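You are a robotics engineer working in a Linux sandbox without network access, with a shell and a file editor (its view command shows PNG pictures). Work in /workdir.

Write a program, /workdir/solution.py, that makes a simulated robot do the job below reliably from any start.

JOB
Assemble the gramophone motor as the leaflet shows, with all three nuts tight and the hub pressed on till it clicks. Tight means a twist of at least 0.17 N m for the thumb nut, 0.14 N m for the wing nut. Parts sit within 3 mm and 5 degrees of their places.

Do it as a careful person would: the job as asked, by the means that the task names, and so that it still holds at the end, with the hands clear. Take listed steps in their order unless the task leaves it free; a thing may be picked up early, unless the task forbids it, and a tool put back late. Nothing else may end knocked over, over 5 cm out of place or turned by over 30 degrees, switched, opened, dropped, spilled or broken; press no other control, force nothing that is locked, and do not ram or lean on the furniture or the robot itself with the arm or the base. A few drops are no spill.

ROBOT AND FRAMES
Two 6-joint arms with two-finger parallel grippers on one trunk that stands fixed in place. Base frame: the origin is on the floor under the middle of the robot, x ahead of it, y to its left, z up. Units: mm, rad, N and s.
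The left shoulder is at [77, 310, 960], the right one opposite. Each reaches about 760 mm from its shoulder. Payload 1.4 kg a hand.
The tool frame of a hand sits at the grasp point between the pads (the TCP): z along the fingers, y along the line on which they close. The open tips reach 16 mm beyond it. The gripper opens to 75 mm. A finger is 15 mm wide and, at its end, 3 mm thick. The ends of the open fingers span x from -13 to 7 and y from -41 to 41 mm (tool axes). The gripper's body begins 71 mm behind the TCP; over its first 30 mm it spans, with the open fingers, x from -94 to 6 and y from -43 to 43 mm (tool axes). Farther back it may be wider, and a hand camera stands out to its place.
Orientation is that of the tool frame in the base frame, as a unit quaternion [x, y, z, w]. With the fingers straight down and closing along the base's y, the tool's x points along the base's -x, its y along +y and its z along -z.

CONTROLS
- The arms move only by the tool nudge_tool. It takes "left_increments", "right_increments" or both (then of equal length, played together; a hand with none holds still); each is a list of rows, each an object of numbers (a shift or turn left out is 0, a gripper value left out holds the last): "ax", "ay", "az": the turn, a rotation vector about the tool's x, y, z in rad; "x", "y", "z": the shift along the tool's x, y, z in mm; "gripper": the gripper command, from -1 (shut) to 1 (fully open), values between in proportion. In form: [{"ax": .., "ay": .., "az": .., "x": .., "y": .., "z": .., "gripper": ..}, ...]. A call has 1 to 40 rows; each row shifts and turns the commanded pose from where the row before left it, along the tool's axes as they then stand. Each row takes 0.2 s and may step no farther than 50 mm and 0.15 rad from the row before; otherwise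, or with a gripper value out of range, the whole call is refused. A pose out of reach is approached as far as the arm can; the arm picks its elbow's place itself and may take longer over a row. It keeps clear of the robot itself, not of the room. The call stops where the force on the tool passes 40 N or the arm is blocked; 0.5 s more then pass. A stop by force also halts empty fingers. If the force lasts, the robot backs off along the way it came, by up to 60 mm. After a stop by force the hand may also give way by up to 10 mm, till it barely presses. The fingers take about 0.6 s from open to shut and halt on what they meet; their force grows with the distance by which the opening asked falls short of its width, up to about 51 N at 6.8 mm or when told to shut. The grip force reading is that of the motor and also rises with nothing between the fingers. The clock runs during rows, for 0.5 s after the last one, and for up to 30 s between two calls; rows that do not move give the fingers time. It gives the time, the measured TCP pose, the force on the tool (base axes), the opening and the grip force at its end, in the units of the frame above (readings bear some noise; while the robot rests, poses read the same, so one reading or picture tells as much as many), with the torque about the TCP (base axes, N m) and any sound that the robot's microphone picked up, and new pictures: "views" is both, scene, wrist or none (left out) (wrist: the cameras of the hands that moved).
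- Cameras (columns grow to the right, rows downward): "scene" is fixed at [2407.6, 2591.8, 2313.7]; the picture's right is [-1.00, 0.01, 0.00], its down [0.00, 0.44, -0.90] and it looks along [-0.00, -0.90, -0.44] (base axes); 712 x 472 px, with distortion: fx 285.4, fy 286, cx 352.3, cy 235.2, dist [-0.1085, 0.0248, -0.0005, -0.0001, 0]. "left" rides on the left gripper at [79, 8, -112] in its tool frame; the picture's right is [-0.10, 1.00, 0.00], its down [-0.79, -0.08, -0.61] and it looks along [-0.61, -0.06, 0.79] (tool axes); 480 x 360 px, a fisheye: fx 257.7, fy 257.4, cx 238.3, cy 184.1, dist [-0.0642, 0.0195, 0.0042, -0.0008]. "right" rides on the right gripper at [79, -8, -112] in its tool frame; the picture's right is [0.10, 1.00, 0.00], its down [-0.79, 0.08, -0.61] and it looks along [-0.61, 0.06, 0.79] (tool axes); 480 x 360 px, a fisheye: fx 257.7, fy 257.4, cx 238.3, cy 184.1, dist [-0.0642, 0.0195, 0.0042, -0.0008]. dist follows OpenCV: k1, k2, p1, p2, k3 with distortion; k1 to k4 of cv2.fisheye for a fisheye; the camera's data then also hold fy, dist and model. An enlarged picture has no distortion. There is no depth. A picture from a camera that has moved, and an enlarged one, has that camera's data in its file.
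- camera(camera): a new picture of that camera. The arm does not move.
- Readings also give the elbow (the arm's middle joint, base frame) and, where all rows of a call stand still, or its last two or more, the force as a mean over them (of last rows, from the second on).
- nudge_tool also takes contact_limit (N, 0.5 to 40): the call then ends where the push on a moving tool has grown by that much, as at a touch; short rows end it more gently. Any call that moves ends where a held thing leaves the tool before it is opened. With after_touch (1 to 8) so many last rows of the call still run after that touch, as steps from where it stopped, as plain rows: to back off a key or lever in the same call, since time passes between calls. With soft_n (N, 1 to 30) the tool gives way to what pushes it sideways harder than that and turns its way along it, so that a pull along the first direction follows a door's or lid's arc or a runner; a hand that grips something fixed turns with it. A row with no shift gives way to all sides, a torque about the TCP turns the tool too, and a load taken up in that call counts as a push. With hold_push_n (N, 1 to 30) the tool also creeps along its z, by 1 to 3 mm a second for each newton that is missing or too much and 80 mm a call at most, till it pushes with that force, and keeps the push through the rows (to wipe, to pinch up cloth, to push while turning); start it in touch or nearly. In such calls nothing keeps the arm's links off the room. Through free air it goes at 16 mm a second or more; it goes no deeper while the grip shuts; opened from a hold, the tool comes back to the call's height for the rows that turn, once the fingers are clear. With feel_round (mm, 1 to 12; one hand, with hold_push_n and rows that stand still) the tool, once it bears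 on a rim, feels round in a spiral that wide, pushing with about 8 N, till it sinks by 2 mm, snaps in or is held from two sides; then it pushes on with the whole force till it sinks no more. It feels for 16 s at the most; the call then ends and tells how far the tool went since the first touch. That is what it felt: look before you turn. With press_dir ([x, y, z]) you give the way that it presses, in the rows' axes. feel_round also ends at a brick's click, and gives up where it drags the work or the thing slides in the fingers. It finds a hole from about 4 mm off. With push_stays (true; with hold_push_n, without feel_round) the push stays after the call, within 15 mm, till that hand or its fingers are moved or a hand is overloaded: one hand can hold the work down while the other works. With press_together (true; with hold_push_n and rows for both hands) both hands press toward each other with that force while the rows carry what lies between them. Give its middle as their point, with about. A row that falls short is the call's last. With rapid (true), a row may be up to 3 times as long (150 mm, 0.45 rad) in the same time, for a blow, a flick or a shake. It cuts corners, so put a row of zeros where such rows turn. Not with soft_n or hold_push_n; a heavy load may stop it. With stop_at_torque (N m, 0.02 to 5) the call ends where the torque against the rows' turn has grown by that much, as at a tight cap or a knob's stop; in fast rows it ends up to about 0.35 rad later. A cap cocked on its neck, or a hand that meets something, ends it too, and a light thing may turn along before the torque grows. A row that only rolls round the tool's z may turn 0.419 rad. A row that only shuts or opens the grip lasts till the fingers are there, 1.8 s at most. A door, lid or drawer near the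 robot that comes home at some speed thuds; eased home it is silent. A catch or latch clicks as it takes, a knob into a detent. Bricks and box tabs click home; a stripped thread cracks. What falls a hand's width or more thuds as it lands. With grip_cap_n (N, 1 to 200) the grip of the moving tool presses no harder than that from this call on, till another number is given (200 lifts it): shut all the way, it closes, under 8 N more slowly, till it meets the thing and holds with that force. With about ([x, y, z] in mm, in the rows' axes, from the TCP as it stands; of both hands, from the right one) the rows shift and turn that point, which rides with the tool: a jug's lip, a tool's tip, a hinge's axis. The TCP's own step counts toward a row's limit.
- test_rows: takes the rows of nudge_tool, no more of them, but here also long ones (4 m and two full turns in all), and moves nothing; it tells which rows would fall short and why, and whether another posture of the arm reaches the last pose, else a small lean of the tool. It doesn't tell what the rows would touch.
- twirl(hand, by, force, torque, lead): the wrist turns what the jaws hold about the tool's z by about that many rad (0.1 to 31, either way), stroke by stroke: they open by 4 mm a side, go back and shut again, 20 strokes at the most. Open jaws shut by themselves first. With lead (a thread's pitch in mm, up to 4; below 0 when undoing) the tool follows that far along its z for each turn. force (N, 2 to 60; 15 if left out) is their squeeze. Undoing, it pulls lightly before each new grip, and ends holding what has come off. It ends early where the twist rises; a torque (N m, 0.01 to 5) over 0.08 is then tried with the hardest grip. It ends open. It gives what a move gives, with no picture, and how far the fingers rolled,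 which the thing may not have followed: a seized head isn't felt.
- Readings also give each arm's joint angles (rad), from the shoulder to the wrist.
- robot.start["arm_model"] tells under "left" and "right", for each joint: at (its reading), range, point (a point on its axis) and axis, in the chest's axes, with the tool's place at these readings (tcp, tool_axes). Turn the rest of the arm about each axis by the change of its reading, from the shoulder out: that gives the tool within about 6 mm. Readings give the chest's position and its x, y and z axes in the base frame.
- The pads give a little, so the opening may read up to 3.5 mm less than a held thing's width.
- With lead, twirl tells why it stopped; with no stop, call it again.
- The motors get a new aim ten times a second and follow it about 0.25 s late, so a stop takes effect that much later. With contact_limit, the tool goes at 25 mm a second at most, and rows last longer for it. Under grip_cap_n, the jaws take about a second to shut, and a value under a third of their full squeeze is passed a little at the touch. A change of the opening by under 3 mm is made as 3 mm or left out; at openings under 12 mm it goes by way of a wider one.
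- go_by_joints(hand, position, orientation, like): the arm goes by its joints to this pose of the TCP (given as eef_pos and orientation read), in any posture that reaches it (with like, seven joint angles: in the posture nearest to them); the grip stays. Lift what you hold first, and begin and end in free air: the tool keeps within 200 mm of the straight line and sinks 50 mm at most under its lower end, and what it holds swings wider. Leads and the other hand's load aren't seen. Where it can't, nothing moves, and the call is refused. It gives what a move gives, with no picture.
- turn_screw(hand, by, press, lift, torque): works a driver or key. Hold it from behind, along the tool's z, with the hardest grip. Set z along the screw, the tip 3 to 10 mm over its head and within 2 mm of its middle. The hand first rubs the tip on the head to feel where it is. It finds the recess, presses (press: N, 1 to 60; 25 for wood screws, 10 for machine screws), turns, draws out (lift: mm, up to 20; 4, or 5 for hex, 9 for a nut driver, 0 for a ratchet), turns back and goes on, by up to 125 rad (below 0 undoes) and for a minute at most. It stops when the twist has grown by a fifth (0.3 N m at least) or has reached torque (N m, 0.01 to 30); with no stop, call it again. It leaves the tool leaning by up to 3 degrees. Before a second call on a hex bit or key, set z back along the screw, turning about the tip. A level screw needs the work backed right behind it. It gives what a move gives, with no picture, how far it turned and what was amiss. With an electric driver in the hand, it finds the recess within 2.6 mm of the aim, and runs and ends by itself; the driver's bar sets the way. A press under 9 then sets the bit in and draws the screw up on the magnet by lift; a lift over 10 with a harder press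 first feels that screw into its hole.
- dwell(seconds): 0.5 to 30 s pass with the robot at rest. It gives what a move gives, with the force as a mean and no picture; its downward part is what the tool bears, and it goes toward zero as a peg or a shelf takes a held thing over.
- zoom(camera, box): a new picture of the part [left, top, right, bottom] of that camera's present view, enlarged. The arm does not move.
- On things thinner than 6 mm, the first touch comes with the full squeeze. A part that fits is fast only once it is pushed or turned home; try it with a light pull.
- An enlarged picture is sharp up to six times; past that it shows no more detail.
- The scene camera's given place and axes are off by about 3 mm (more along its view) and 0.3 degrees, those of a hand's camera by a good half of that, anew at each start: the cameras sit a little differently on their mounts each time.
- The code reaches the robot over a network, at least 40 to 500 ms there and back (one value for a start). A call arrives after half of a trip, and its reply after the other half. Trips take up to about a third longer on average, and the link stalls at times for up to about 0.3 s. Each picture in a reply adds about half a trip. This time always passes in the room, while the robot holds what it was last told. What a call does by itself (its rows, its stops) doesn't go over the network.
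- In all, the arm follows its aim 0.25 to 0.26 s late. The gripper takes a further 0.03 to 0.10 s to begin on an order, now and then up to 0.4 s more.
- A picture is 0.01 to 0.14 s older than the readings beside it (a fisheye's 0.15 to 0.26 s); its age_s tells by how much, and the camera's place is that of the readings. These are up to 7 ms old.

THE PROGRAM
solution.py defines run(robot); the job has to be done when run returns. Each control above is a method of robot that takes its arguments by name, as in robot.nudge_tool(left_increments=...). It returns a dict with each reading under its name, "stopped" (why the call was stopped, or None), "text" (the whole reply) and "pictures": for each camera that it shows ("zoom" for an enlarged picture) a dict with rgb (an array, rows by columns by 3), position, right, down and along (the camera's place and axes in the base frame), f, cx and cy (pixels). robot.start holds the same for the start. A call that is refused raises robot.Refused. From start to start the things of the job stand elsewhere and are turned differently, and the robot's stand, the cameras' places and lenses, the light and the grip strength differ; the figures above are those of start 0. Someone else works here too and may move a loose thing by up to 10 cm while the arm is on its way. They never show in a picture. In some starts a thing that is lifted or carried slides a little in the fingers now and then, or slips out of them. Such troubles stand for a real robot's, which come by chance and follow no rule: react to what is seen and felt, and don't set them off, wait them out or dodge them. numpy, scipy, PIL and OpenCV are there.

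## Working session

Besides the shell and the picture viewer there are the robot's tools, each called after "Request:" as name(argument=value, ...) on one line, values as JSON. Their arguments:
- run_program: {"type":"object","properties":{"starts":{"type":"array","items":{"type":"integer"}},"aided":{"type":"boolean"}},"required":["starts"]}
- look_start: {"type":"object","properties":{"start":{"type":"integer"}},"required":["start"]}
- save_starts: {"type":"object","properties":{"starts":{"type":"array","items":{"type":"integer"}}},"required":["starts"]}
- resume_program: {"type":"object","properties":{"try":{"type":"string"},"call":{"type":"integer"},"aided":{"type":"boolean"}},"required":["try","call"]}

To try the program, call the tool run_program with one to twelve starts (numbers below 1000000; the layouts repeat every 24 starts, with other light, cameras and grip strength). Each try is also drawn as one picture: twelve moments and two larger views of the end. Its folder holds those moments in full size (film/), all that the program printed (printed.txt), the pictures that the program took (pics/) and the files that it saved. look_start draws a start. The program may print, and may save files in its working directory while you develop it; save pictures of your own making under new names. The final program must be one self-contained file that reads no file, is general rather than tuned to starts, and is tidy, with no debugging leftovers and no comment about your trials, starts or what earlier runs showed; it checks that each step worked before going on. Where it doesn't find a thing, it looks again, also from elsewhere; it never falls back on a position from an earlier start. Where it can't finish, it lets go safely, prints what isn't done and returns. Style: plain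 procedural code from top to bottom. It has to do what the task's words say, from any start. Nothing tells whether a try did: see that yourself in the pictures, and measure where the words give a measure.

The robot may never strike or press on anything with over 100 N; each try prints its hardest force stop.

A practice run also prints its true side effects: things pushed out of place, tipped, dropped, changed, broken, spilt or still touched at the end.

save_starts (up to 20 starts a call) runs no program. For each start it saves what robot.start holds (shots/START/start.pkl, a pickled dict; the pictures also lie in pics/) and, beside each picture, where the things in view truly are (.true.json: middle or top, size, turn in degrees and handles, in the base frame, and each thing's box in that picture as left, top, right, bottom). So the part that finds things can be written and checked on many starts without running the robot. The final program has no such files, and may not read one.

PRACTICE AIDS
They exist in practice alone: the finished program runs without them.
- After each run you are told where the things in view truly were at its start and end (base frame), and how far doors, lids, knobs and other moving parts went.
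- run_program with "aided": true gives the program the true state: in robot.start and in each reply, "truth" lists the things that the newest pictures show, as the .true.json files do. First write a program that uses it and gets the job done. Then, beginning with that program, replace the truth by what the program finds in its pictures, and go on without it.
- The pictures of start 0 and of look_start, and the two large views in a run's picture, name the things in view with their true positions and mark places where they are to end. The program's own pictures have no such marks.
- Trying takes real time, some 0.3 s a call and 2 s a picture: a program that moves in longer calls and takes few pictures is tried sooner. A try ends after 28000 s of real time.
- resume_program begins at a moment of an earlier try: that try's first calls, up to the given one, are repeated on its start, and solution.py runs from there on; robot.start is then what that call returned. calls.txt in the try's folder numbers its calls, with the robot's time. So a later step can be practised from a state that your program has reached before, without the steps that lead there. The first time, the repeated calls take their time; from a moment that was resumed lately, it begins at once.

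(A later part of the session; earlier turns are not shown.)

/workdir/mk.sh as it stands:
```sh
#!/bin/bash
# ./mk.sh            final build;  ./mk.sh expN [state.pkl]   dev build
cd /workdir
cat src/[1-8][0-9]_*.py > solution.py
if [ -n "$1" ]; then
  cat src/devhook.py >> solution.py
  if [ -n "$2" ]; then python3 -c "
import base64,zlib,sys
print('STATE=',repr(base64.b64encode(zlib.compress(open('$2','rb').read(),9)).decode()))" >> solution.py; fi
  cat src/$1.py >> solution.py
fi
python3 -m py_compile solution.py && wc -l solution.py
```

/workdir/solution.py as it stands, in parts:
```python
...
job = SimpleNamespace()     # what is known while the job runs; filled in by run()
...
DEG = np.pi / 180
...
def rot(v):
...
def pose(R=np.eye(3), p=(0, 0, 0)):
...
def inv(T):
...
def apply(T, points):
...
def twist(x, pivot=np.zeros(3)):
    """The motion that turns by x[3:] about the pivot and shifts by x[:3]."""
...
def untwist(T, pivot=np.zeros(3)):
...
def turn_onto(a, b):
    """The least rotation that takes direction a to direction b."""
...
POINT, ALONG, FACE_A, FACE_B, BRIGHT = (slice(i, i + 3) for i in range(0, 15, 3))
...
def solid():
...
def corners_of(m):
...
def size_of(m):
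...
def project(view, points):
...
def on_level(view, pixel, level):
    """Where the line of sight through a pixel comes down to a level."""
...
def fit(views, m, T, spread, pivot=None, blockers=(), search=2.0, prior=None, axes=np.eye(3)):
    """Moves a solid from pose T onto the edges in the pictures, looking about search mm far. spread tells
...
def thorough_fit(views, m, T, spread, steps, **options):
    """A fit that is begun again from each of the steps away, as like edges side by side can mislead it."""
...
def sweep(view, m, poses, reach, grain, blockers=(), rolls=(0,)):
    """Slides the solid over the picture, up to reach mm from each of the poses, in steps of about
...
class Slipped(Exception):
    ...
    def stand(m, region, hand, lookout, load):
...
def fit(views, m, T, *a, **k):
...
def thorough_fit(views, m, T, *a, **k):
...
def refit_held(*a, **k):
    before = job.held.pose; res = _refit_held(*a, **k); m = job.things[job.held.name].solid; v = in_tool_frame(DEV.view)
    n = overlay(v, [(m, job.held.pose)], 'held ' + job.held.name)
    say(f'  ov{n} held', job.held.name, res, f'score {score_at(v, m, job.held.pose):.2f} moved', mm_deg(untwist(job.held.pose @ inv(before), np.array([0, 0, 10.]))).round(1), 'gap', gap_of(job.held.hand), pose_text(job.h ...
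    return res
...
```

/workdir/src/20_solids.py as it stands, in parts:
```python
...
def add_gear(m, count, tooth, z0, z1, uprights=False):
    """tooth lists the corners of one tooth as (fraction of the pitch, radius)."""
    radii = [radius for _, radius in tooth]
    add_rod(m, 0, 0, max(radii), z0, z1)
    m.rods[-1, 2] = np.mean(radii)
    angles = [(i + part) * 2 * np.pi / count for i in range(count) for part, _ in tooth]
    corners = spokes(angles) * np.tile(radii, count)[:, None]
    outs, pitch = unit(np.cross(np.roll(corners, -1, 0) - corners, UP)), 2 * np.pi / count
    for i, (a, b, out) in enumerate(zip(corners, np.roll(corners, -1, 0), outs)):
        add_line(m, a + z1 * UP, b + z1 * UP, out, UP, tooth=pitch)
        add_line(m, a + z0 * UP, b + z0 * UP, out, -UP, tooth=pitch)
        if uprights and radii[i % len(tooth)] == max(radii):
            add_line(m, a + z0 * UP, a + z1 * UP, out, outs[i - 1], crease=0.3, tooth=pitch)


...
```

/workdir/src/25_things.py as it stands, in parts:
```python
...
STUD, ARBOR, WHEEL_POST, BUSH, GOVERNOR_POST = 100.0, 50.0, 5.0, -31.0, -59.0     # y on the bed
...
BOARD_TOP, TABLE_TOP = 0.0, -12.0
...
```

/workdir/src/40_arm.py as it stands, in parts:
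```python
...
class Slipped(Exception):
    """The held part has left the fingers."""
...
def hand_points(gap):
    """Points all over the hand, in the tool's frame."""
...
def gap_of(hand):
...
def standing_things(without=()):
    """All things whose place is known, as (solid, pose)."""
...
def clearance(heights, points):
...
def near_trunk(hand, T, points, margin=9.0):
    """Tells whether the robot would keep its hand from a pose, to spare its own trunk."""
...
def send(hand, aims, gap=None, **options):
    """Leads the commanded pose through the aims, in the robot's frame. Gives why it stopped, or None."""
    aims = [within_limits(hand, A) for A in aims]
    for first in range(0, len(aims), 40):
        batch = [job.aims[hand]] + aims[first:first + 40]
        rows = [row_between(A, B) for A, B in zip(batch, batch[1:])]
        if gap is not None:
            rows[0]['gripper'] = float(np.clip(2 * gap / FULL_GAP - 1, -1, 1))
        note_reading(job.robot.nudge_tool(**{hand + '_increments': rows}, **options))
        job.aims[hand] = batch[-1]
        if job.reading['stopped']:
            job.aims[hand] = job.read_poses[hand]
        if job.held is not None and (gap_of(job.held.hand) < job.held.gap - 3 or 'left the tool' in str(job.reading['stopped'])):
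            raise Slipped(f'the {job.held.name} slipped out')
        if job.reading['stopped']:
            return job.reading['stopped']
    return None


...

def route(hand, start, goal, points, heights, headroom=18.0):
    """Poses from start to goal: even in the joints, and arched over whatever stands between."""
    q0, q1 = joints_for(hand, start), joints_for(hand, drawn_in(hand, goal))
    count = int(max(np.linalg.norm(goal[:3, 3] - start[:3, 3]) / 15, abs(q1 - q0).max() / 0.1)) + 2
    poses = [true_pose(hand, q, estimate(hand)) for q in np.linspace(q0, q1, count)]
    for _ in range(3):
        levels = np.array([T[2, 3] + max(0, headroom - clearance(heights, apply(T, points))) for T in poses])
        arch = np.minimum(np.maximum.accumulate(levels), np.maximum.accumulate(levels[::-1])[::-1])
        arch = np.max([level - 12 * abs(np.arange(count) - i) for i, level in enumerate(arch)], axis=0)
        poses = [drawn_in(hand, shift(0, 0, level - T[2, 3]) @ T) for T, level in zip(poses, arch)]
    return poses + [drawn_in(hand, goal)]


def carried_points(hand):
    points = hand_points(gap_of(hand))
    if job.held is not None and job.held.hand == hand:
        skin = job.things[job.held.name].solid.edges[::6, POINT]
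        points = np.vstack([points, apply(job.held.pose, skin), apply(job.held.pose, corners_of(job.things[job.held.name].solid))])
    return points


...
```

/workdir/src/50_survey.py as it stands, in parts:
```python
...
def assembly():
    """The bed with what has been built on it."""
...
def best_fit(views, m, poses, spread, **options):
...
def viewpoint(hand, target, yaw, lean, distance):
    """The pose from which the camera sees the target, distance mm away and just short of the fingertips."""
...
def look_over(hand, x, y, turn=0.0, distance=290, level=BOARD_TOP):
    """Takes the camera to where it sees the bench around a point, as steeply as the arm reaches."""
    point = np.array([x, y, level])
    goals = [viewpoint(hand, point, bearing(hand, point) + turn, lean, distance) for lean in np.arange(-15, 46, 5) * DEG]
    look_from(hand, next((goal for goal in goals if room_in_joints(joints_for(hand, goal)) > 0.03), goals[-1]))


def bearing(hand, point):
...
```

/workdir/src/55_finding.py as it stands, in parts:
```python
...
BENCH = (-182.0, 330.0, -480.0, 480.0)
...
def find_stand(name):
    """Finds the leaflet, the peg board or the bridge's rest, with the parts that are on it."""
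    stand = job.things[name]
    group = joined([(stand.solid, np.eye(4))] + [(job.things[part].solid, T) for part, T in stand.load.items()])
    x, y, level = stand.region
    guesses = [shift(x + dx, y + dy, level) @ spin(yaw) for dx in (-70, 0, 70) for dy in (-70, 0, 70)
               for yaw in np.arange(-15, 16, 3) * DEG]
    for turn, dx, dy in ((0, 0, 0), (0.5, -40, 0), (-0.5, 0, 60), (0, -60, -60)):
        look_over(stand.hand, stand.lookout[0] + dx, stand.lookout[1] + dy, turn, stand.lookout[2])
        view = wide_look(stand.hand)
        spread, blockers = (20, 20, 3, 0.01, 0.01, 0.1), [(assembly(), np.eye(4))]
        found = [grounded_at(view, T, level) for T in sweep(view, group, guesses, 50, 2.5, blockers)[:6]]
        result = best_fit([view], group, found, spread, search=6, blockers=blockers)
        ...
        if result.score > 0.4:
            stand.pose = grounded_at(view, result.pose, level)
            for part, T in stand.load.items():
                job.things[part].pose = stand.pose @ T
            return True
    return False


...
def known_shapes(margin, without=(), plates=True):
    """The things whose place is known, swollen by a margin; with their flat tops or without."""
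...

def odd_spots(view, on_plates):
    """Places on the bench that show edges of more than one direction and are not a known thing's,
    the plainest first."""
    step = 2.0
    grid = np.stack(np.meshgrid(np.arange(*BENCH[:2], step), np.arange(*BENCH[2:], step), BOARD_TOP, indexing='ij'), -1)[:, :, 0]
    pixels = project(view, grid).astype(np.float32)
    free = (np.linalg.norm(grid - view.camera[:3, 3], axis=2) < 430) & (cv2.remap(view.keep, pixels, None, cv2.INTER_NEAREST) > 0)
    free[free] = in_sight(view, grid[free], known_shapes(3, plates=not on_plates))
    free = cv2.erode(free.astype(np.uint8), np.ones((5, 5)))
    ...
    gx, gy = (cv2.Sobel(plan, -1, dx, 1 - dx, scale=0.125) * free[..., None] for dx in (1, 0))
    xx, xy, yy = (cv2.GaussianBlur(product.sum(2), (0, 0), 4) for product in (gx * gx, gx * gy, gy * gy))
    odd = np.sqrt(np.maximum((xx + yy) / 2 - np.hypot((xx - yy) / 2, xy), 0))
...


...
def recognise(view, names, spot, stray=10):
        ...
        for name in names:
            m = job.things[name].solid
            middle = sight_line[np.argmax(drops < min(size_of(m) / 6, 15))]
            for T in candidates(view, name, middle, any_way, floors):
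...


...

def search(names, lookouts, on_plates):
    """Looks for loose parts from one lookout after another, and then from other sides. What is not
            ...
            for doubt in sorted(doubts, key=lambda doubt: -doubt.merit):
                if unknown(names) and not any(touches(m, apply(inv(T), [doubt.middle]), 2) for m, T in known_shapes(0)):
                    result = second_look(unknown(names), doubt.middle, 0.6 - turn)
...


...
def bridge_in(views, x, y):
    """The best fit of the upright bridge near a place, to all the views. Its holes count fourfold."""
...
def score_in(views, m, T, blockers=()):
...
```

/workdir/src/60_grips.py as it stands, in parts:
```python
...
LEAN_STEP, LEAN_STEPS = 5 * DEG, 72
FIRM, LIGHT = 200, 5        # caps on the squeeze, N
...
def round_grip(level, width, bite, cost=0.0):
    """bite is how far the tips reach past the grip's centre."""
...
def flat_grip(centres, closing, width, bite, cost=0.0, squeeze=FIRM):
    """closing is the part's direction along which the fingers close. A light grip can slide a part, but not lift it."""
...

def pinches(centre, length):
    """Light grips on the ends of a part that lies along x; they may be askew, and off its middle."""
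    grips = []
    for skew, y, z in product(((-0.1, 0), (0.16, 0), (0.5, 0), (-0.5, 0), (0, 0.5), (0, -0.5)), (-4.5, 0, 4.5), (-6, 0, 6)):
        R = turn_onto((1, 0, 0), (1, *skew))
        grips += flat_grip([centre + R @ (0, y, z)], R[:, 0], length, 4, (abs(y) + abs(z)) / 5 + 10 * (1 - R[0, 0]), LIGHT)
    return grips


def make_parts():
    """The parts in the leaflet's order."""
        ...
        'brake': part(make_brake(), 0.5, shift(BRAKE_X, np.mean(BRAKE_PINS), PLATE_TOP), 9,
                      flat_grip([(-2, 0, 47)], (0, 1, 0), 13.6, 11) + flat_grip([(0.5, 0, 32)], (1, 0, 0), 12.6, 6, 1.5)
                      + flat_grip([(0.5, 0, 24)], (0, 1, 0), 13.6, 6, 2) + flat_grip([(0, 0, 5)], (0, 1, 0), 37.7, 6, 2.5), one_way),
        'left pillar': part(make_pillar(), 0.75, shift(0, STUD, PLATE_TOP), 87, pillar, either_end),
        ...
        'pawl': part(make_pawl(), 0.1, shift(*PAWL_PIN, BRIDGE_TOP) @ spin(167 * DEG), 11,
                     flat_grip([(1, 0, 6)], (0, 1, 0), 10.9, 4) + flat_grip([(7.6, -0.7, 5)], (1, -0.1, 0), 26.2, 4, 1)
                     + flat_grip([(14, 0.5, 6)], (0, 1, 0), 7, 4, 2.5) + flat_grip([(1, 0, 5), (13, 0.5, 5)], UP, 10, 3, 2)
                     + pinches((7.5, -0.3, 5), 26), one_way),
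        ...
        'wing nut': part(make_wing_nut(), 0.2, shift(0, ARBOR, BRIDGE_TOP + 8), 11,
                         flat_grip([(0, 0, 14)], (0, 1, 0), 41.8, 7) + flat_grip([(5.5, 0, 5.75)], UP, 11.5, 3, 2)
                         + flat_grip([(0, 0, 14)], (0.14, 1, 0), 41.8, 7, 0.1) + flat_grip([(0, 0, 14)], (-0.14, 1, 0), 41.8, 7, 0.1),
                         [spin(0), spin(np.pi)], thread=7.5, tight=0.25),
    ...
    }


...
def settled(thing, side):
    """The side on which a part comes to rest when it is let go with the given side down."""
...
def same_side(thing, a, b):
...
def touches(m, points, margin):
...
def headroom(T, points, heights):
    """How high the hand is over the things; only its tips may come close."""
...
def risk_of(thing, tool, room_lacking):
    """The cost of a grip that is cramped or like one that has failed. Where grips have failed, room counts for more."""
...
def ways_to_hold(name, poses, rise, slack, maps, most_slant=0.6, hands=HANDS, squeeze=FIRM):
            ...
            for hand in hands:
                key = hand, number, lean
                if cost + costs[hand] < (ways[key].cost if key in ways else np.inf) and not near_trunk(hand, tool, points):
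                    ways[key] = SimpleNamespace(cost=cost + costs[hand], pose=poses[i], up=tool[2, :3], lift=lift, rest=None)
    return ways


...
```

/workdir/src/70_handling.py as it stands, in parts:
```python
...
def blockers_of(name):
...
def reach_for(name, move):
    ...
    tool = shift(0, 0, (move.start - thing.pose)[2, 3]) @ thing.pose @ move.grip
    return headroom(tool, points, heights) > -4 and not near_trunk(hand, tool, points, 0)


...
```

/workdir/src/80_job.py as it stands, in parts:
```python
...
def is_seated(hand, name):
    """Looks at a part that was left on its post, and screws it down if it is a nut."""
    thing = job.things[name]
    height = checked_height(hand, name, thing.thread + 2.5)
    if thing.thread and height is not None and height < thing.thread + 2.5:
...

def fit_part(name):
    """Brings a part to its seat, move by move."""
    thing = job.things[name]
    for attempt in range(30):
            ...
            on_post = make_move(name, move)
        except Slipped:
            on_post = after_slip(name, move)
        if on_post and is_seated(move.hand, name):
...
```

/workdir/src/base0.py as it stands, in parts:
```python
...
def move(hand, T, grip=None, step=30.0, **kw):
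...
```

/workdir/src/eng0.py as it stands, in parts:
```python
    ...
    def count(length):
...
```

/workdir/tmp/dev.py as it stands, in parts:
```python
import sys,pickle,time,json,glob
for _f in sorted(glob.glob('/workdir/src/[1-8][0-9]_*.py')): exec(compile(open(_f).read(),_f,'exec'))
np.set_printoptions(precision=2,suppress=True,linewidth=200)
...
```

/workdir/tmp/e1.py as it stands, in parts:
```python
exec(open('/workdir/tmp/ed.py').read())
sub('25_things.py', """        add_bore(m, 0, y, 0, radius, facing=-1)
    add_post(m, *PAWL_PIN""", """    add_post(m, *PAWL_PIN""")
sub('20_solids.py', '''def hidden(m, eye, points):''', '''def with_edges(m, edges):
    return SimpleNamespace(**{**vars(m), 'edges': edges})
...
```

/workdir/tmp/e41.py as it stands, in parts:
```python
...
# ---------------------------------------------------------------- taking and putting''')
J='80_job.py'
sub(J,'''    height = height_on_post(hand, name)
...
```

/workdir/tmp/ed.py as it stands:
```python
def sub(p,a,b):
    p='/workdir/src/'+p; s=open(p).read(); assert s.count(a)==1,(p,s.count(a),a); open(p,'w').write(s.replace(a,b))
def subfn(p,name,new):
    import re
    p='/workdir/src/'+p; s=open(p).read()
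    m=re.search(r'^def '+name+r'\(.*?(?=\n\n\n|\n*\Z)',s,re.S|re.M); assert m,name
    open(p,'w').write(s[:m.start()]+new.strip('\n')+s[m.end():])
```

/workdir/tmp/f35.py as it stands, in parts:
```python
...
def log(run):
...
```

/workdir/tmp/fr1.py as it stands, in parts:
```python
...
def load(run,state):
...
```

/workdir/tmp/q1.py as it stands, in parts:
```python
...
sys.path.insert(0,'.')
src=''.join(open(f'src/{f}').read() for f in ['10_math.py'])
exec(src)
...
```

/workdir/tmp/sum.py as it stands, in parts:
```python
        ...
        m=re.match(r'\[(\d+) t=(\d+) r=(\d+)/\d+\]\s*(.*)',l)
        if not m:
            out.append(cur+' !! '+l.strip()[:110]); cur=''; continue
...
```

```bash
cd /workdir && cat src/[1-8][0-9]_*.py > /tmp/before.py && awk 'length>120{print FILENAME":"FNR":"$0}' src/[1-8][0-9]_*.py | sed 's/^src\///'
```

```text
25_things.py:95:    for y, radius in ((STUD, 3.45), (-STUD, 3.45), (ARBOR, 4.45), (WHEEL_POST, 3.5), (BUSH, 4.35), (GOVERNOR_POST, 2.95)):
40_arm.py:292:        if job.held is not None and (gap_of(job.held.hand) < job.held.gap - 3 or 'left the tool' in str(job.reading['stopped'])):
40_arm.py:377:        points = np.vstack([points, apply(job.held.pose, skin), apply(job.held.pose, corners_of(job.things[job.held.name].solid))])
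50_survey.py:76:    goals = [viewpoint(hand, point, bearing(hand, point) + turn, lean, distance) for lean in np.arange(-15, 46, 5) * DEG]
55_finding.py:54:    grid = np.stack(np.meshgrid(np.arange(*BENCH[:2], step), np.arange(*BENCH[2:], step), BOARD_TOP, indexing='ij'), -1)[:, :, 0]
55_finding.py:56:    free = (np.linalg.norm(grid - view.camera[:3, 3], axis=2) < 430) & (cv2.remap(view.keep, pixels, None, cv2.INTER_NEAREST) > 0)
55_finding.py:64:    corners = np.vstack([on_level(view, project(view, apply(T, corners_of(m))), BOARD_TOP) for m, T in standing_things()])
55_finding.py:173:                rough = fit([view], m, T, (10, 10, 8, 0.3, 0.3, 0.3), search=size_of(m) / 25, blockers=blockers_of(name))
55_finding.py:179:                    if not any(touches(other, apply(inv(at), [result.middle]), 2) for other, at in known_shapes(0, names)):
55_finding.py:220:                    elif result is not None and all(np.linalg.norm(result.middle - other.middle) > 15 for other in doubts):
55_finding.py:225:                    if result is not None and (result.merit > SURE or np.linalg.norm(result.middle - doubt.middle) < 15):
55_finding.py:261:    m, blockers, spread, results = job.things['bridge'].solid, [(assembly(), np.eye(4))], (20, 20, 20, 0.2, 0.2, 0.2), []
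55_finding.py:267:        rough = best_fit([view], m, sweep(view, m, guesses, 110, 2.5, blockers)[:10], spread, search=8, blockers=blockers)
55_finding.py:289:        if result.score > 0.5 and np.hypot(*result.pose[:2, 3] - (x, y)) < 110 and score_in(views, pins, result.pose) > 0.12:
55_finding.py:302:            if name in load and np.linalg.norm(untwist(inv(before) @ job.things[stand].pose) * [1, 1, 1, 0, 0, 100]) > 12:
60_grips.py:37:    for skew, y, z in product(((-0.1, 0), (0.16, 0), (0.5, 0), (-0.5, 0), (0, 0.5), (0, -0.5)), (-4.5, 0, 4.5), (-6, 0, 6)):
60_grips.py:39:        grips += flat_grip([centre + R @ (0, y, z)], R[:, 0], length, 4, (abs(y) + abs(z)) / 5 + 10 * (1 - R[0, 0]), LIGHT)
60_grips.py:48:        'barrel': part(make_barrel(), 3.6, shift(0, ARBOR, WASHER_TOP), 87, round_grip(24, 58, 8) + round_grip(2, 72, 6, 3)),
60_grips.py:57:                      + flat_grip([(0.5, 0, 24)], (0, 1, 0), 13.6, 6, 2) + flat_grip([(0, 0, 5)], (0, 1, 0), 37.7, 6, 2.5), one_way),
60_grips.py:61:                       flat_grip([(0, 0, 4)], (1, 0, 0), 40, 7) + flat_grip([(0, -20, 4), (0, 20, 4)], (1, 0, 0), 40, 7, 3), one_way),
60_grips.py:66:                     + flat_grip([(14, 0.5, 6)], (0, 1, 0), 7, 4, 2.5) + flat_grip([(1, 0, 5), (13, 0.5, 5)], UP, 10, 3, 2)
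60_grips.py:71:                         + flat_grip([(0, 0, 14)], (0.14, 1, 0), 41.8, 7, 0.1) + flat_grip([(0, 0, 14)], (-0.14, 1, 0), 41.8, 7, 0.1),
60_grips.py:82:    return {'bridge rest': stand(make_bridge_rest(), (0, 270, BOARD_TOP), 'left', (10, 270, 290), {'bridge': shift(0, 0, 10)}),
60_grips.py:109:            firm = [all(same_side(thing, settled(thing, rot(axis * (steps + 1.5) * LEAN_STEP) @ side), side) for axis in around)
60_grips.py:182:            cost = (grip.cost + 4 * (1 - steepnesses[i]) + 8 * max(0, tip_slopes[i] - 0.65) + abs(slants[i]) + 0.15 * lift
60_grips.py:186:                if cost + costs[hand] < (ways[key].cost if key in ways else np.inf) and not near_trunk(hand, tool, points):
60_grips.py:187:                    ways[key] = SimpleNamespace(cost=cost + costs[hand], pose=poses[i], up=tool[2, :3], lift=lift, rest=None)
60_grips.py:227:        worth = np.minimum(room, 45) - 0.25 * np.linalg.norm(places - apply(job.bases['left'], (370, y, 750))[:2], axis=2)
60_grips.py:251:    found = [(slant, 2 / (most + 1) + 0.2 * abs(slant) + 2 * (slant / (most + 1)) ** 2) for slant in range(-most, most + 1)]
60_grips.py:333:            if cost < np.inf and all(headroom(T, points, maps[0]) > 0 and not near_trunk(hand, T, points) for T in ends):
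70_handling.py:58:        result = fit([view], bed, before, doubt * np.array([1, 1, 0.7, 0.003, 0.003, 0.006]), pivot=point, blockers=hiding)
70_handling.py:61:    guesses = [np.eye(4), sweep(view, bed, [twist(np.r_[0, 0, 0, 0, 0, yaw], point) for yaw in (-0.015, 0, 0.015)], 14, 0.8, hiding)[0]]
70_handling.py:63:    result = thorough_fit([view], bed, best_fit([view], bed, guesses, spread, **options).pose, spread, [(0, 4, 0), (4, 0, 0)], **options)
70_handling.py:82:    """Looks at a part from above. Tells whether it lies as was thought, within so many rad; if not, finds how it lies."""
70_handling.py:135:    planned, seen = (clearance(heights, apply(T @ move.grip, hand_points(gap_of(hand)))) for T in (move.start, thing.pose))
```

```bash
cd /workdir && python3 - <<'E'
exec(open('/workdir/tmp/ed.py').read())
sub('25_things.py','''    for y, radius in ((STUD, 3.45), (-STUD, 3.45), (ARBOR, 4.45), (WHEEL_POST, 3.5), (BUSH, 4.35), (GOVERNOR_POST, 2.95)):
''','''    holes = {STUD: 3.45, -STUD: 3.45, ARBOR: 4.45, WHEEL_POST: 3.5, BUSH: 4.35, GOVERNOR_POST: 2.95}
    for y, radius in holes.items():
''')
sub('40_arm.py','''        job.aims[hand] = batch[-1]
        if job.reading['stopped']:
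            job.aims[hand] = job.read_poses[hand]
        if job.held is not None and (gap_of(job.held.hand) < job.held.gap - 3 or 'left the tool' in str(job.reading['stopped'])):
            raise Slipped(f'the {job.held.name} slipped out')
        if job.reading['stopped']:
            return job.reading['stopped']
''','''        stopped = job.reading['stopped']
        job.aims[hand] = job.read_poses[hand] if stopped else batch[-1]
        if job.held is not None and (gap_of(job.held.hand) < job.held.gap - 3 or 'left the tool' in str(stopped)):
            raise Slipped(f'the {job.held.name} slipped out')
        if stopped:
            return stopped
''')
sub('40_arm.py','''        skin = job.things[job.held.name].solid.edges[::6, POINT]
        points = np.vstack([points, apply(job.held.pose, skin), apply(job.held.pose, corners_of(job.things[job.held.name].solid))])
''','''        m = job.things[job.held.name].solid
        points = np.vstack([points, apply(job.held.pose, np.vstack([m.edges[::6, POINT], corners_of(m)]))])
''')
sub('50_survey.py','''    point = np.array([x, y, level])
    goals = [viewpoint(hand, point, bearing(hand, point) + turn, lean, distance) for lean in np.arange(-15, 46, 5) * DEG]
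''','''    point, leans = np.array([x, y, level]), np.arange(-15, 46, 5) * DEG
    goals = [viewpoint(hand, point, bearing(hand, point) + turn, lean, distance) for lean in leans]
''')
f='55_finding.py'
sub(f,'''    step = 2.0
    grid = np.stack(np.meshgrid(np.arange(*BENCH[:2], step), np.arange(*BENCH[2:], step), BOARD_TOP, indexing='ij'), -1)[:, :, 0]
    pixels = project(view, grid).astype(np.float32)
    free = (np.linalg.norm(grid - view.camera[:3, 3], axis=2) < 430) & (cv2.remap(view.keep, pixels, None, cv2.INTER_NEAREST) > 0)
''','''    xs, ys = np.arange(*BENCH[:2], 2.0), np.arange(*BENCH[2:], 2.0)
    grid = np.stack(np.meshgrid(xs, ys, BOARD_TOP, indexing='ij'), -1)[:, :, 0]
    pixels = project(view, grid).astype(np.float32)
    free = cv2.remap(view.keep, pixels, None, cv2.INTER_NEAREST) > 0
    free &= np.linalg.norm(grid - view.camera[:3, 3], axis=2) < 430
''')
sub(f,'''    corners = np.vstack([on_level(view, project(view, apply(T, corners_of(m))), BOARD_TOP) for m, T in standing_things()])
''','''    corners = np.vstack([apply(T, corners_of(m)) for m, T in standing_things()])
    corners = on_level(view, project(view, corners), BOARD_TOP)
''')
sub(f,'''            m = job.things[name].solid
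            middle = sight_line''','''            m, blockers = job.things[name].solid, blockers_of(name)
            middle = sight_line''')
sub(f,'search=size_of(m) / 25, blockers=blockers_of(name))','search=size_of(m) / 25, blockers=blockers)')
sub(f,'''                    if not any(touches(other, apply(inv(at), [result.middle]), 2) for other, at in known_shapes(0, names)):
''','''                    if not is_occupied(result.middle, names):
''')
sub(f,'''def odd_spots(view''','''def is_occupied(point, without=()):
    return any(touches(m, apply(inv(T), [point]), 2) for m, T in known_shapes(0, without))


def odd_spots(view''')
sub(f,'''def search(names''','''def same_place(a, b):
    return np.linalg.norm(a.middle - b.middle) < 15


def search(names''')
sub(f,'all(np.linalg.norm(result.middle - other.middle) > 15 for other in doubts)','not any(same_place(result, other) for other in doubts)')
sub(f,'not any(touches(m, apply(inv(T), [doubt.middle]), 2) for m, T in known_shapes(0))','not is_occupied(doubt.middle)')
sub(f,'np.linalg.norm(result.middle - doubt.middle) < 15)','same_place(result, doubt))')
sub(f,'''    m, blockers, spread, results = job.things['bridge'].solid, [(assembly(), np.eye(4))], (20, 20, 20, 0.2, 0.2, 0.2), []
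''','''    m, blockers = job.things['bridge'].solid, [(assembly(), np.eye(4))]
    spread, results = (20, 20, 20, 0.2, 0.2, 0.2), []
''')
sub(f,'''        rough = best_fit([view], m, sweep(view, m, guesses, 110, 2.5, blockers)[:10], spread, search=8, blockers=blockers)
''','''        found = sweep(view, m, guesses, 110, 2.5, blockers)[:10]
        rough = best_fit([view], m, found, spread, search=8, blockers=blockers)
''')
sub(f,'''        if result.score > 0.5 and np.hypot(*result.pose[:2, 3] - (x, y)) < 110 and score_in(views, pins, result.pose) > 0.12:
''','''        near = np.linalg.norm(result.pose[:2, 3] - (x, y)) < 110
        if near and result.score > 0.5 and score_in(views, pins, result.pose) > 0.12:
''')
sub(f,'''            if name in load and np.linalg.norm(untwist(inv(before) @ job.things[stand].pose) * [1, 1, 1, 0, 0, 100]) > 12:
''','''            motion = untwist(inv(before) @ job.things[stand].pose)
            if name in load and np.linalg.norm(motion * [1, 1, 1, 0, 0, 100]) > 12:
''')
f='60_grips.py'
subfn(f,'pinches','''
def pinches(centre, length):
    """Light grips on the ends of a part that lies along x; they may be askew, and off its middle."""
    grips, skews = [], ((-0.1, 0), (0.16, 0), (0.5, 0), (-0.5, 0), (0, 0.5), (0, -0.5))
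    for skew, y, z in product(skews, (-4.5, 0, 4.5), (-6, 0, 6)):
        R = turn_onto((1, 0, 0), (1, *skew))
        cost = (abs(y) + abs(z)) / 5 + 10 * (1 - R[0, 0])
        grips += flat_grip([centre + R @ (0, y, z)], R[:, 0], length, 4, cost, LIGHT)
    return grips
''')
sub(f,'87, round_grip(24, 58, 8) + round_grip(2, 72, 6, 3)),','87,\n                       round_grip(24, 58, 8) + round_grip(2, 72, 6, 3)),')
sub(f,'13.6, 6, 2) + flat_grip([(0, 0, 5)]','13.6, 6, 2)\n                      + flat_grip([(0, 0, 5)]')
sub(f,'13.6, 11) + flat_grip([(0.5, 0, 32)]','13.6, 11)\n                      + flat_grip([(0.5, 0, 32)]')
sub(f,'40, 7) + flat_grip([(0, -20, 4)','40, 7)\n                       + flat_grip([(0, -20, 4)')
sub(f,'10.9, 4) + flat_grip([(7.6','10.9, 4)\n                     + flat_grip([(7.6')
sub(f,'7, 4, 2.5) + flat_grip([(1, 0, 5)','7, 4, 2.5)\n                     + flat_grip([(1, 0, 5)')
sub(f,'41.8, 7) + flat_grip([(5.5','41.8, 7)\n                         + flat_grip([(5.5')
sub(f,'41.8, 7, 0.1) + flat_grip([(0, 0, 14)], (-0.14','41.8, 7, 0.1)\n                         + flat_grip([(0, 0, 14)], (-0.14')
sub(f,"(10, 270, 290), {'bridge'","(10, 270, 290),\n                                 {'bridge'")
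sub(f,'''            firm = [all(same_side(thing, settled(thing, rot(axis * (steps + 1.5) * LEAN_STEP) @ side), side) for axis in around)
                    for steps in range(7)]
''','''            firm = [all(same_side(thing, settled(thing, rot(tilt * axis) @ side), side) for axis in around)
                    for tilt in (np.arange(7) + 1.5) * LEAN_STEP]
''')
sub(f,'''abs(slants[i]) + 0.15 * lift
                    + risk_of(''','''abs(slants[i])
                    + 0.15 * lift + risk_of(''')
sub(f,'''                key = hand, number, lean
                if cost + costs[hand] < (ways[key].cost if key in ways else np.inf) and not near_trunk(hand, tool, points):
                    ways[key] = SimpleNamespace(cost=cost + costs[hand], pose''','''                key, total = (hand, number, lean), cost + costs[hand]
                if total < (ways[key].cost if key in ways else np.inf) and not near_trunk(hand, tool, points):
                    ways[key] = SimpleNamespace(cost=total, pose''')
sub(f,'''        worth = np.minimum(room, 45) - 0.25 * np.linalg.norm(places - apply(job.bases['left'], (370, y, 750))[:2], axis=2)
''','''        handy = apply(job.bases['left'], (370, y, 750))[:2]
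        worth = np.minimum(room, 45) - 0.25 * np.linalg.norm(places - handy, axis=2)
''')
sub(f,'** 2) for slant in range(-most, most + 1)]','** 2)\n             for slant in range(-most, most + 1)]')
sub(f,'''            if cost < np.inf and all(headroom(T, points, maps[0]) > 0 and not near_trunk(hand, T, points) for T in ends):
''','''            clear = (headroom(T, points, maps[0]) > 0 and not near_trunk(hand, T, points) for T in ends)
            if cost < np.inf and all(clear):
''')
f='70_handling.py'
sub(f,'''        result = fit([view], bed, before, doubt * np.array([1, 1, 0.7, 0.003, 0.003, 0.006]), pivot=point, blockers=hiding)
''','''        spread = doubt * np.array([1, 1, 0.7, 0.003, 0.003, 0.006])
        result = fit([view], bed, before, spread, pivot=point, blockers=hiding)
''')
sub(f,'''    guesses = [np.eye(4), sweep(view, bed, [twist(np.r_[0, 0, 0, 0, 0, yaw], point) for yaw in (-0.015, 0, 0.015)], 14, 0.8, hiding)[0]]
    spread = (4, 4, 3, 0.01, 0.01, 0.012)
    result = thorough_fit([view], bed, best_fit([view], bed, guesses, spread, **options).pose, spread, [(0, 4, 0), (4, 0, 0)], **options)
''','''    guesses = [twist(np.r_[0, 0, 0, 0, 0, yaw], point) for yaw in (-0.015, 0, 0.015)]
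    spread = (4, 4, 3, 0.01, 0.01, 0.012)
    result = best_fit([view], bed, [np.eye(4), sweep(view, bed, guesses, 14, 0.8, hiding)[0]], spread, **options)
    result = thorough_fit([view], bed, result.pose, spread, [(0, 4, 0), (4, 0, 0)], **options)
''')
sub(f,'Tells whether it lies as was thought, within so many rad; if not, finds how it lies."""','Tells whether it lies as was thought, within so many rad;\n    if not, finds how it lies."""')
sub(f,'''    planned, seen = (clearance(heights, apply(T @ move.grip, hand_points(gap_of(hand)))) for T in (move.start, thing.pose))
''','''    points = hand_points(gap_of(hand))
    planned, seen = (clearance(heights, apply(T @ move.grip, points)) for T in (move.start, thing.pose))
''')
import glob
for p in glob.glob('/workdir/src/[1-8][0-9]_*.py'):
    s=open(p).read().strip('\n')
    open(p,'w').write(('' if '/10_' in p else '\n\n')+s+'\n')
E
cat > tmp/lint.py <<'E'
import ast,sys,builtins,re,symtable
s=open('/workdir/solution.py').read(); t=ast.parse(s)
for i,l in enumerate(s.split('\n')):
    if len(l)>120 or l!=l.rstrip(): print('line',i+1,len(l))
if '\n\n\n\n' in s: print('too many blank lines')
top=symtable.symtable(s,'x','exec'); defined={x.get_name() for x in top.get_symbols() if x.is_assigned() or x.is_imported()}
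used={n.id for n in ast.walk(t) if isinstance(n,ast.Name) and isinstance(n.ctx,ast.Load)}
print('unused globals',defined-used)
def walk(tb):
    for x in tb.get_symbols():
        n=x.get_name()
        if x.is_global() and n not in defined and not hasattr(builtins,n): print('undefined',n,tb.get_name())
    for c in tb.get_children(): walk(c)
walk(top)
for f in [n for n in t.body if isinstance(n,ast.FunctionDef)]:
    st={n.id for n in ast.walk(f) if isinstance(n,ast.Name) and isinstance(n.ctx,ast.Store)}|{a.arg for a in f.args.args}
    ld={n.id for n in ast.walk(f) if isinstance(n,ast.Name) and isinstance(n.ctx,ast.Load)}
    if st-ld-{'_'}: print('unused in',f.name,st-ld-{'_'})
    if st&defined: print('shadow in',f.name,st&defined)
names=[n.name for n in t.body if isinstance(n,ast.FunctionDef)]; print('dups',{n for n in names if names.count(n)>1}, len(names))
E
./mk.sh && python3 tmp/lint.py
```

```text
2537 solution.py
unused globals {'run'}
shadow in spin {'angle'}
shadow in wrap {'angle'}
shadow in forward {'swing'}
shadow in backward {'swing'}
shadow in add_gear {'part'}
shadow in fit {'pull', 'search'}
shadow in edge_maps {'angle'}
shadow in without_lines {'angle'}
shadow in update_estimate {'pull'}
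shadow in fisheye_pixels {'angle'}
shadow in route {'headroom'}
shadow in find_stand {'part'}
shadow in odd_spots {'product'}
shadow in alike {'angle'}
shadow in best_move {'put'}
shadow in refit {'angle'}
shadow in refit_held {'angle'}
shadow in plan_turning {'angle'}
shadow in swung_to {'angle'}
shadow in swing {'angle'}
dups set() 239
```

```bash
cd /workdir && python3 - <<'E'
exec(open('/workdir/tmp/ed.py').read())
import re
def resub(p,a,b):
    p='/workdir/src/'+p; s=open(p).read(); t,n=re.subn(a,b,s); print(p,a,n); open(p,'w').write(t)
resub('10_math.py',r'\bswing\b','yaw')
sub('20_solids.py','(i + part) * 2 * np.pi / count for i in range(count) for part, _ in tooth','(i + share) * 2 * np.pi / count for i in range(count) for share, _ in tooth')
resub('55_finding.py',r'\bsearch\(','search_for(')
resub('70_handling.py',r'\bpull\(','draw_along('); resub('80_job.py',r'\bpull\(','draw_along(')
resub('70_handling.py',r'\bput\(','put_on_post('); resub('80_job.py',r'\bput\(','put_on_post(')
sub('40_arm.py','heights, headroom=18.0)','heights)')
sub('40_arm.py','max(0, headroom - clearance','max(0, 18 - clearance')
sub('55_finding.py','(job.things[part].solid, T) for part, T in','(job.things[piece].solid, T) for piece, T in')
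sub('55_finding.py','''for part, T in stand.load.items():
                job.things[part].pose''','''for piece, T in stand.load.items():
                job.things[piece].pose''')
sub('55_finding.py','product.sum(2), (0, 0), 4) for product in','term.sum(2), (0, 0), 4) for term in')
E
./mk.sh && python3 tmp/lint.py | grep -v angle; cat tmp/t41.py | head -20; grep -n "open(\|pickle\|print(" solution.py
```

```text
/workdir/src/10_math.py \bswing\b 6
/workdir/src/55_finding.py \bsearch\( 3
/workdir/src/70_handling.py \bpull\( 2
/workdir/src/80_job.py \bpull\( 1
/workdir/src/70_handling.py \bput\( 1
/workdir/src/80_job.py \bput\( 2
2537 solution.py
unused globals {'run'}
dups set() 239
exec(open('/workdir/tmp/f35.py').read())
# t41.py run name [from to]
run,name=sys.argv[1],sys.argv[2]; a,b=(int(sys.argv[3]),int(sys.argv[4])) if len(sys.argv)>3 else (100,9999)
out=[]
for l in open(f'/workdir/runs/{run}/printed.txt'):
    m=re.match(r"\[(\d+) .*identify \w+ \['%s'\] \[([^\]]*)\].*TRUE \[([^\]]*)\].*tilt (\d+)\)"%name,l)
    if not m or not a<=int(m[1])<=b: continue
    call=int(m[1]); view=load(run,call); spot=np.array(m[2].split(),float); true=np.array(m[3].split(),float)
    r=recognise(view,[name],spot)
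    s=-r.pose[2,:3]
    out.append(f'{call}:{r.merit:.2f} d{np.linalg.norm(r.middle-true):.0f} t{angle_between(r.pose[:3,2],UP)/DEG-int(m[4]):.0f} p{np.degrees(np.arctan2(s[1],s[0])):.0f}')
print(' | '.join(out))
2528:        print('The motor is assembled.')
2530:        print('Stopped:', repr(trouble))
2531:        print('Not done:', ', '.join(name for name in job.parts if not job.things[name].fixed))
2537:            print('While clearing the hands:', trouble)
```

```bash
cd /workdir && OMP_NUM_THREADS=1 python3 tmp/t41.py 050_start190 pawl | cut -c1-400; tmp/f 050_start170 338 345 220; cat > tmp/t53.py <<'E'
import re,glob,sys
for f in sorted(sum([glob.glob(f'/workdir/runs/{a}*/printed.txt') for a in sys.argv[1:]],[])):
    out=[];prev=None
    for l in open(f):
        m=re.search(r'swing to (\S+) at (\S+) gap (\S+)/(\S+) grip (\S+) stop (\w+).*Tz (\S+)',l)
        if m:
            if float(m[3])==0: out.append(f'[{float(prev[2])-float(m[2]):.0f}° {m[6][0]} {prev[7]}>{m[7]}]')
            prev=m
    print(f.split('/')[-2][-3:],*out)
E
python3 tmp/t53.py 050
```

```text
380:0.76 d4 t0 p84 | 382:0.60 d4 t1 p83 | 392:0.56 d3 t1 p84 | 402:0.59 d5 t1 p84 | 416:0.75 d4 t1 p84 | 418:0.61 d2 t1 p83 | 431:0.72 d4 t0 p84 | 433:0.53 d5 t-1 p-80 | 435:0.62 d4 t-0 p84 | 450:0.68 d2 t-1 p84 | 466:0.66 d3 t1 p-144
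[338 t=510] swing to -104 at -104 gap 20.2/21.8 grip 19.4 stop False miss [-1.4 -1.9 3.7 -0.2 -0.1 -0. ] Tz 0.06 Fz 0.1 lead [-0.1 0.3 2.1]
[339 t=513] swing to 104 at 104 gap 32.4/32.8 grip 0.0 stop False miss [-0.7 0.3 1.2 -0.1 0.1 0. ] Tz -0.05 Fz -0.3 lead [-0.1 0.3 2.1]
[340 t=513] STOPPED stopped in row 9 (left hand): the torque grew by the amount asked
[340 t=516] swing to -104 at -25 gap 20.2/22.8 grip 26.4 stop True miss [-0.3 -1.2 0.8 0.1 -0.1 0. ] Tz -0.12 Fz 1.5 lead [-0.3 0.4 2.6]
[341 t=518] swing to 34 at 34 gap 32.4/32.8 grip 0.1 stop False miss [2. 1. -3. 0.3 -0.2 0.1] Tz -0.06 Fz 0.5 lead [-0.3 0.4 2.6]
[342 t=518] STOPPED stopped in row 8 (left hand): the torque grew by the amount asked
[342 t=522] swing to -34 at 17 gap 0.0/22.5 grip 56.9 stop True miss [3. -1.6 -2.3 -0.3 -0.7 0. ] Tz -0.05 Fz 2.6 lead [0.5 0.8 1.4]
168 [7° T -0.05>0.06] [8° T -0.07>-0.04] [6° T -0.05>-0.02]
169 [19° T -0.09>0.01] [13° T -0.01>-0.05] [16° T -0.08>0.02]
170 [17° T -0.06>-0.05] [13° T -0.08>0.02] [8° T 0.0>-0.02]
171 [21° T -0.08>-0.01] [8° T -0.1>-0.08] [14° T -0.05>0.03]
172 [6° T -0.05>0.0] [13° T -0.06>0.04] [21° T 0.02>-0.06]
174 [13° T -0.08>-0.03] [25° T -0.03>-0.03] [7° T -0.05>0.0]
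175 [18° T -0.06>0.07] [11° T -0.05>-0.08] [10° T -0.02>-0.01]
178 [20° T -0.05>-0.06] [20° T -0.03>0.06] [11° T 0.0>-0.05]
185 [5° T -0.1>0.09] [19° T -0.05>-0.08] [8° T -0.04>-0.03]
189 [8° T -0.02>0.03] [12° T -0.06>0.02] [8° T -0.04>-0.02]
190 [6° T 0.0>-0.08] [32° T -0.08>-0.02] [12° T -0.06>0.01]
191 [24° T -0.06>-0.06] [3° T -0.04>0.03] [14° T -0.04>0.0]
```

```bash
cd /workdir && python3 - <<'E'
exec(open('/workdir/tmp/ed.py').read())
sub('80_job.py','''        except Slipped:
            on_post''','''        except Slipped as trouble:
            print('Mishap:', trouble)
            on_post''')
sub('80_job.py','''            fit_part(name)
''','''            fit_part(name)
            print('Done:', name)
''')
sub('55_finding.py','''    thing = job.things[name]
    for stand in ('peg board', 'bridge rest'):''','''    print('Looking for the', name)
    thing = job.things[name]
    for stand in ('peg board', 'bridge rest'):''')
E
sed -i "s/        if not m:/        if l.startswith(('Done:','Mishap','Looking')): continue\n        if not m:/" tmp/sum.py
cat > tmp/t54.py <<'E'
exec(open('/workdir/tmp/f35.py').read())
run='049_start155'
calls=[p['call'] for p in log(run) if 105<=p['call']<=111][-3:]
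views=[load(run,c) for c in calls]
r=bridge_in(views,23,265); print(r.score,r.pose[:3,3])
p=[p for p in log('050_start190') if p['wide']][6]; v=load('050_start190',p['call']); print(odd_spots(v,False)[:3], is_occupied([0,0,5]), is_occupied([100,0,50]))
E
OMP_NUM_THREADS=1 python3 tmp/t54.py; head -30 tmp/t42.py; ./mk.sh; python3 tmp/lint.py | grep -v angle
```

```text
0.668030227241132 [ 22.64 267.96   9.09]
[[-158. -200.    0.]
 [-158.    2.    0.]
 [ -66. -218.    0.]] True False
exec(open('/workdir/tmp/st.py').read())
state('040_start127','right_thumb_nut'); n='pawl'; th=job.things[n]
for label,side in (('bad',unit(np.array([0.18,-1,0]))),('good',unit(np.array([0.115,1,0]))),('flat',-UP),('over',UP)):
  for yaw in (90,-99,60,0):
    row=[]
    for gap in (0.5,3):
        T=pose(turn_onto(side,-UP)); T=pose(rot((yaw*DEG-np.arctan2(T[1,0],T[0,0]))*UP))@T
        T=lowered(th.solid,T,-12); th.pose=shift(-140-gap-apply(T,corners_of(th.solid))[:,0].max(),50,0)@T
        if gap==25 and yaw==0: continue
        t=time.time(); row.append(show(n,plan_move(n)))
    print(label,yaw,' | '.join(row),f'{time.time()-t:.0f}s',flush=True)
2540 solution.py
unused globals {'run'}
dups set() 239
```

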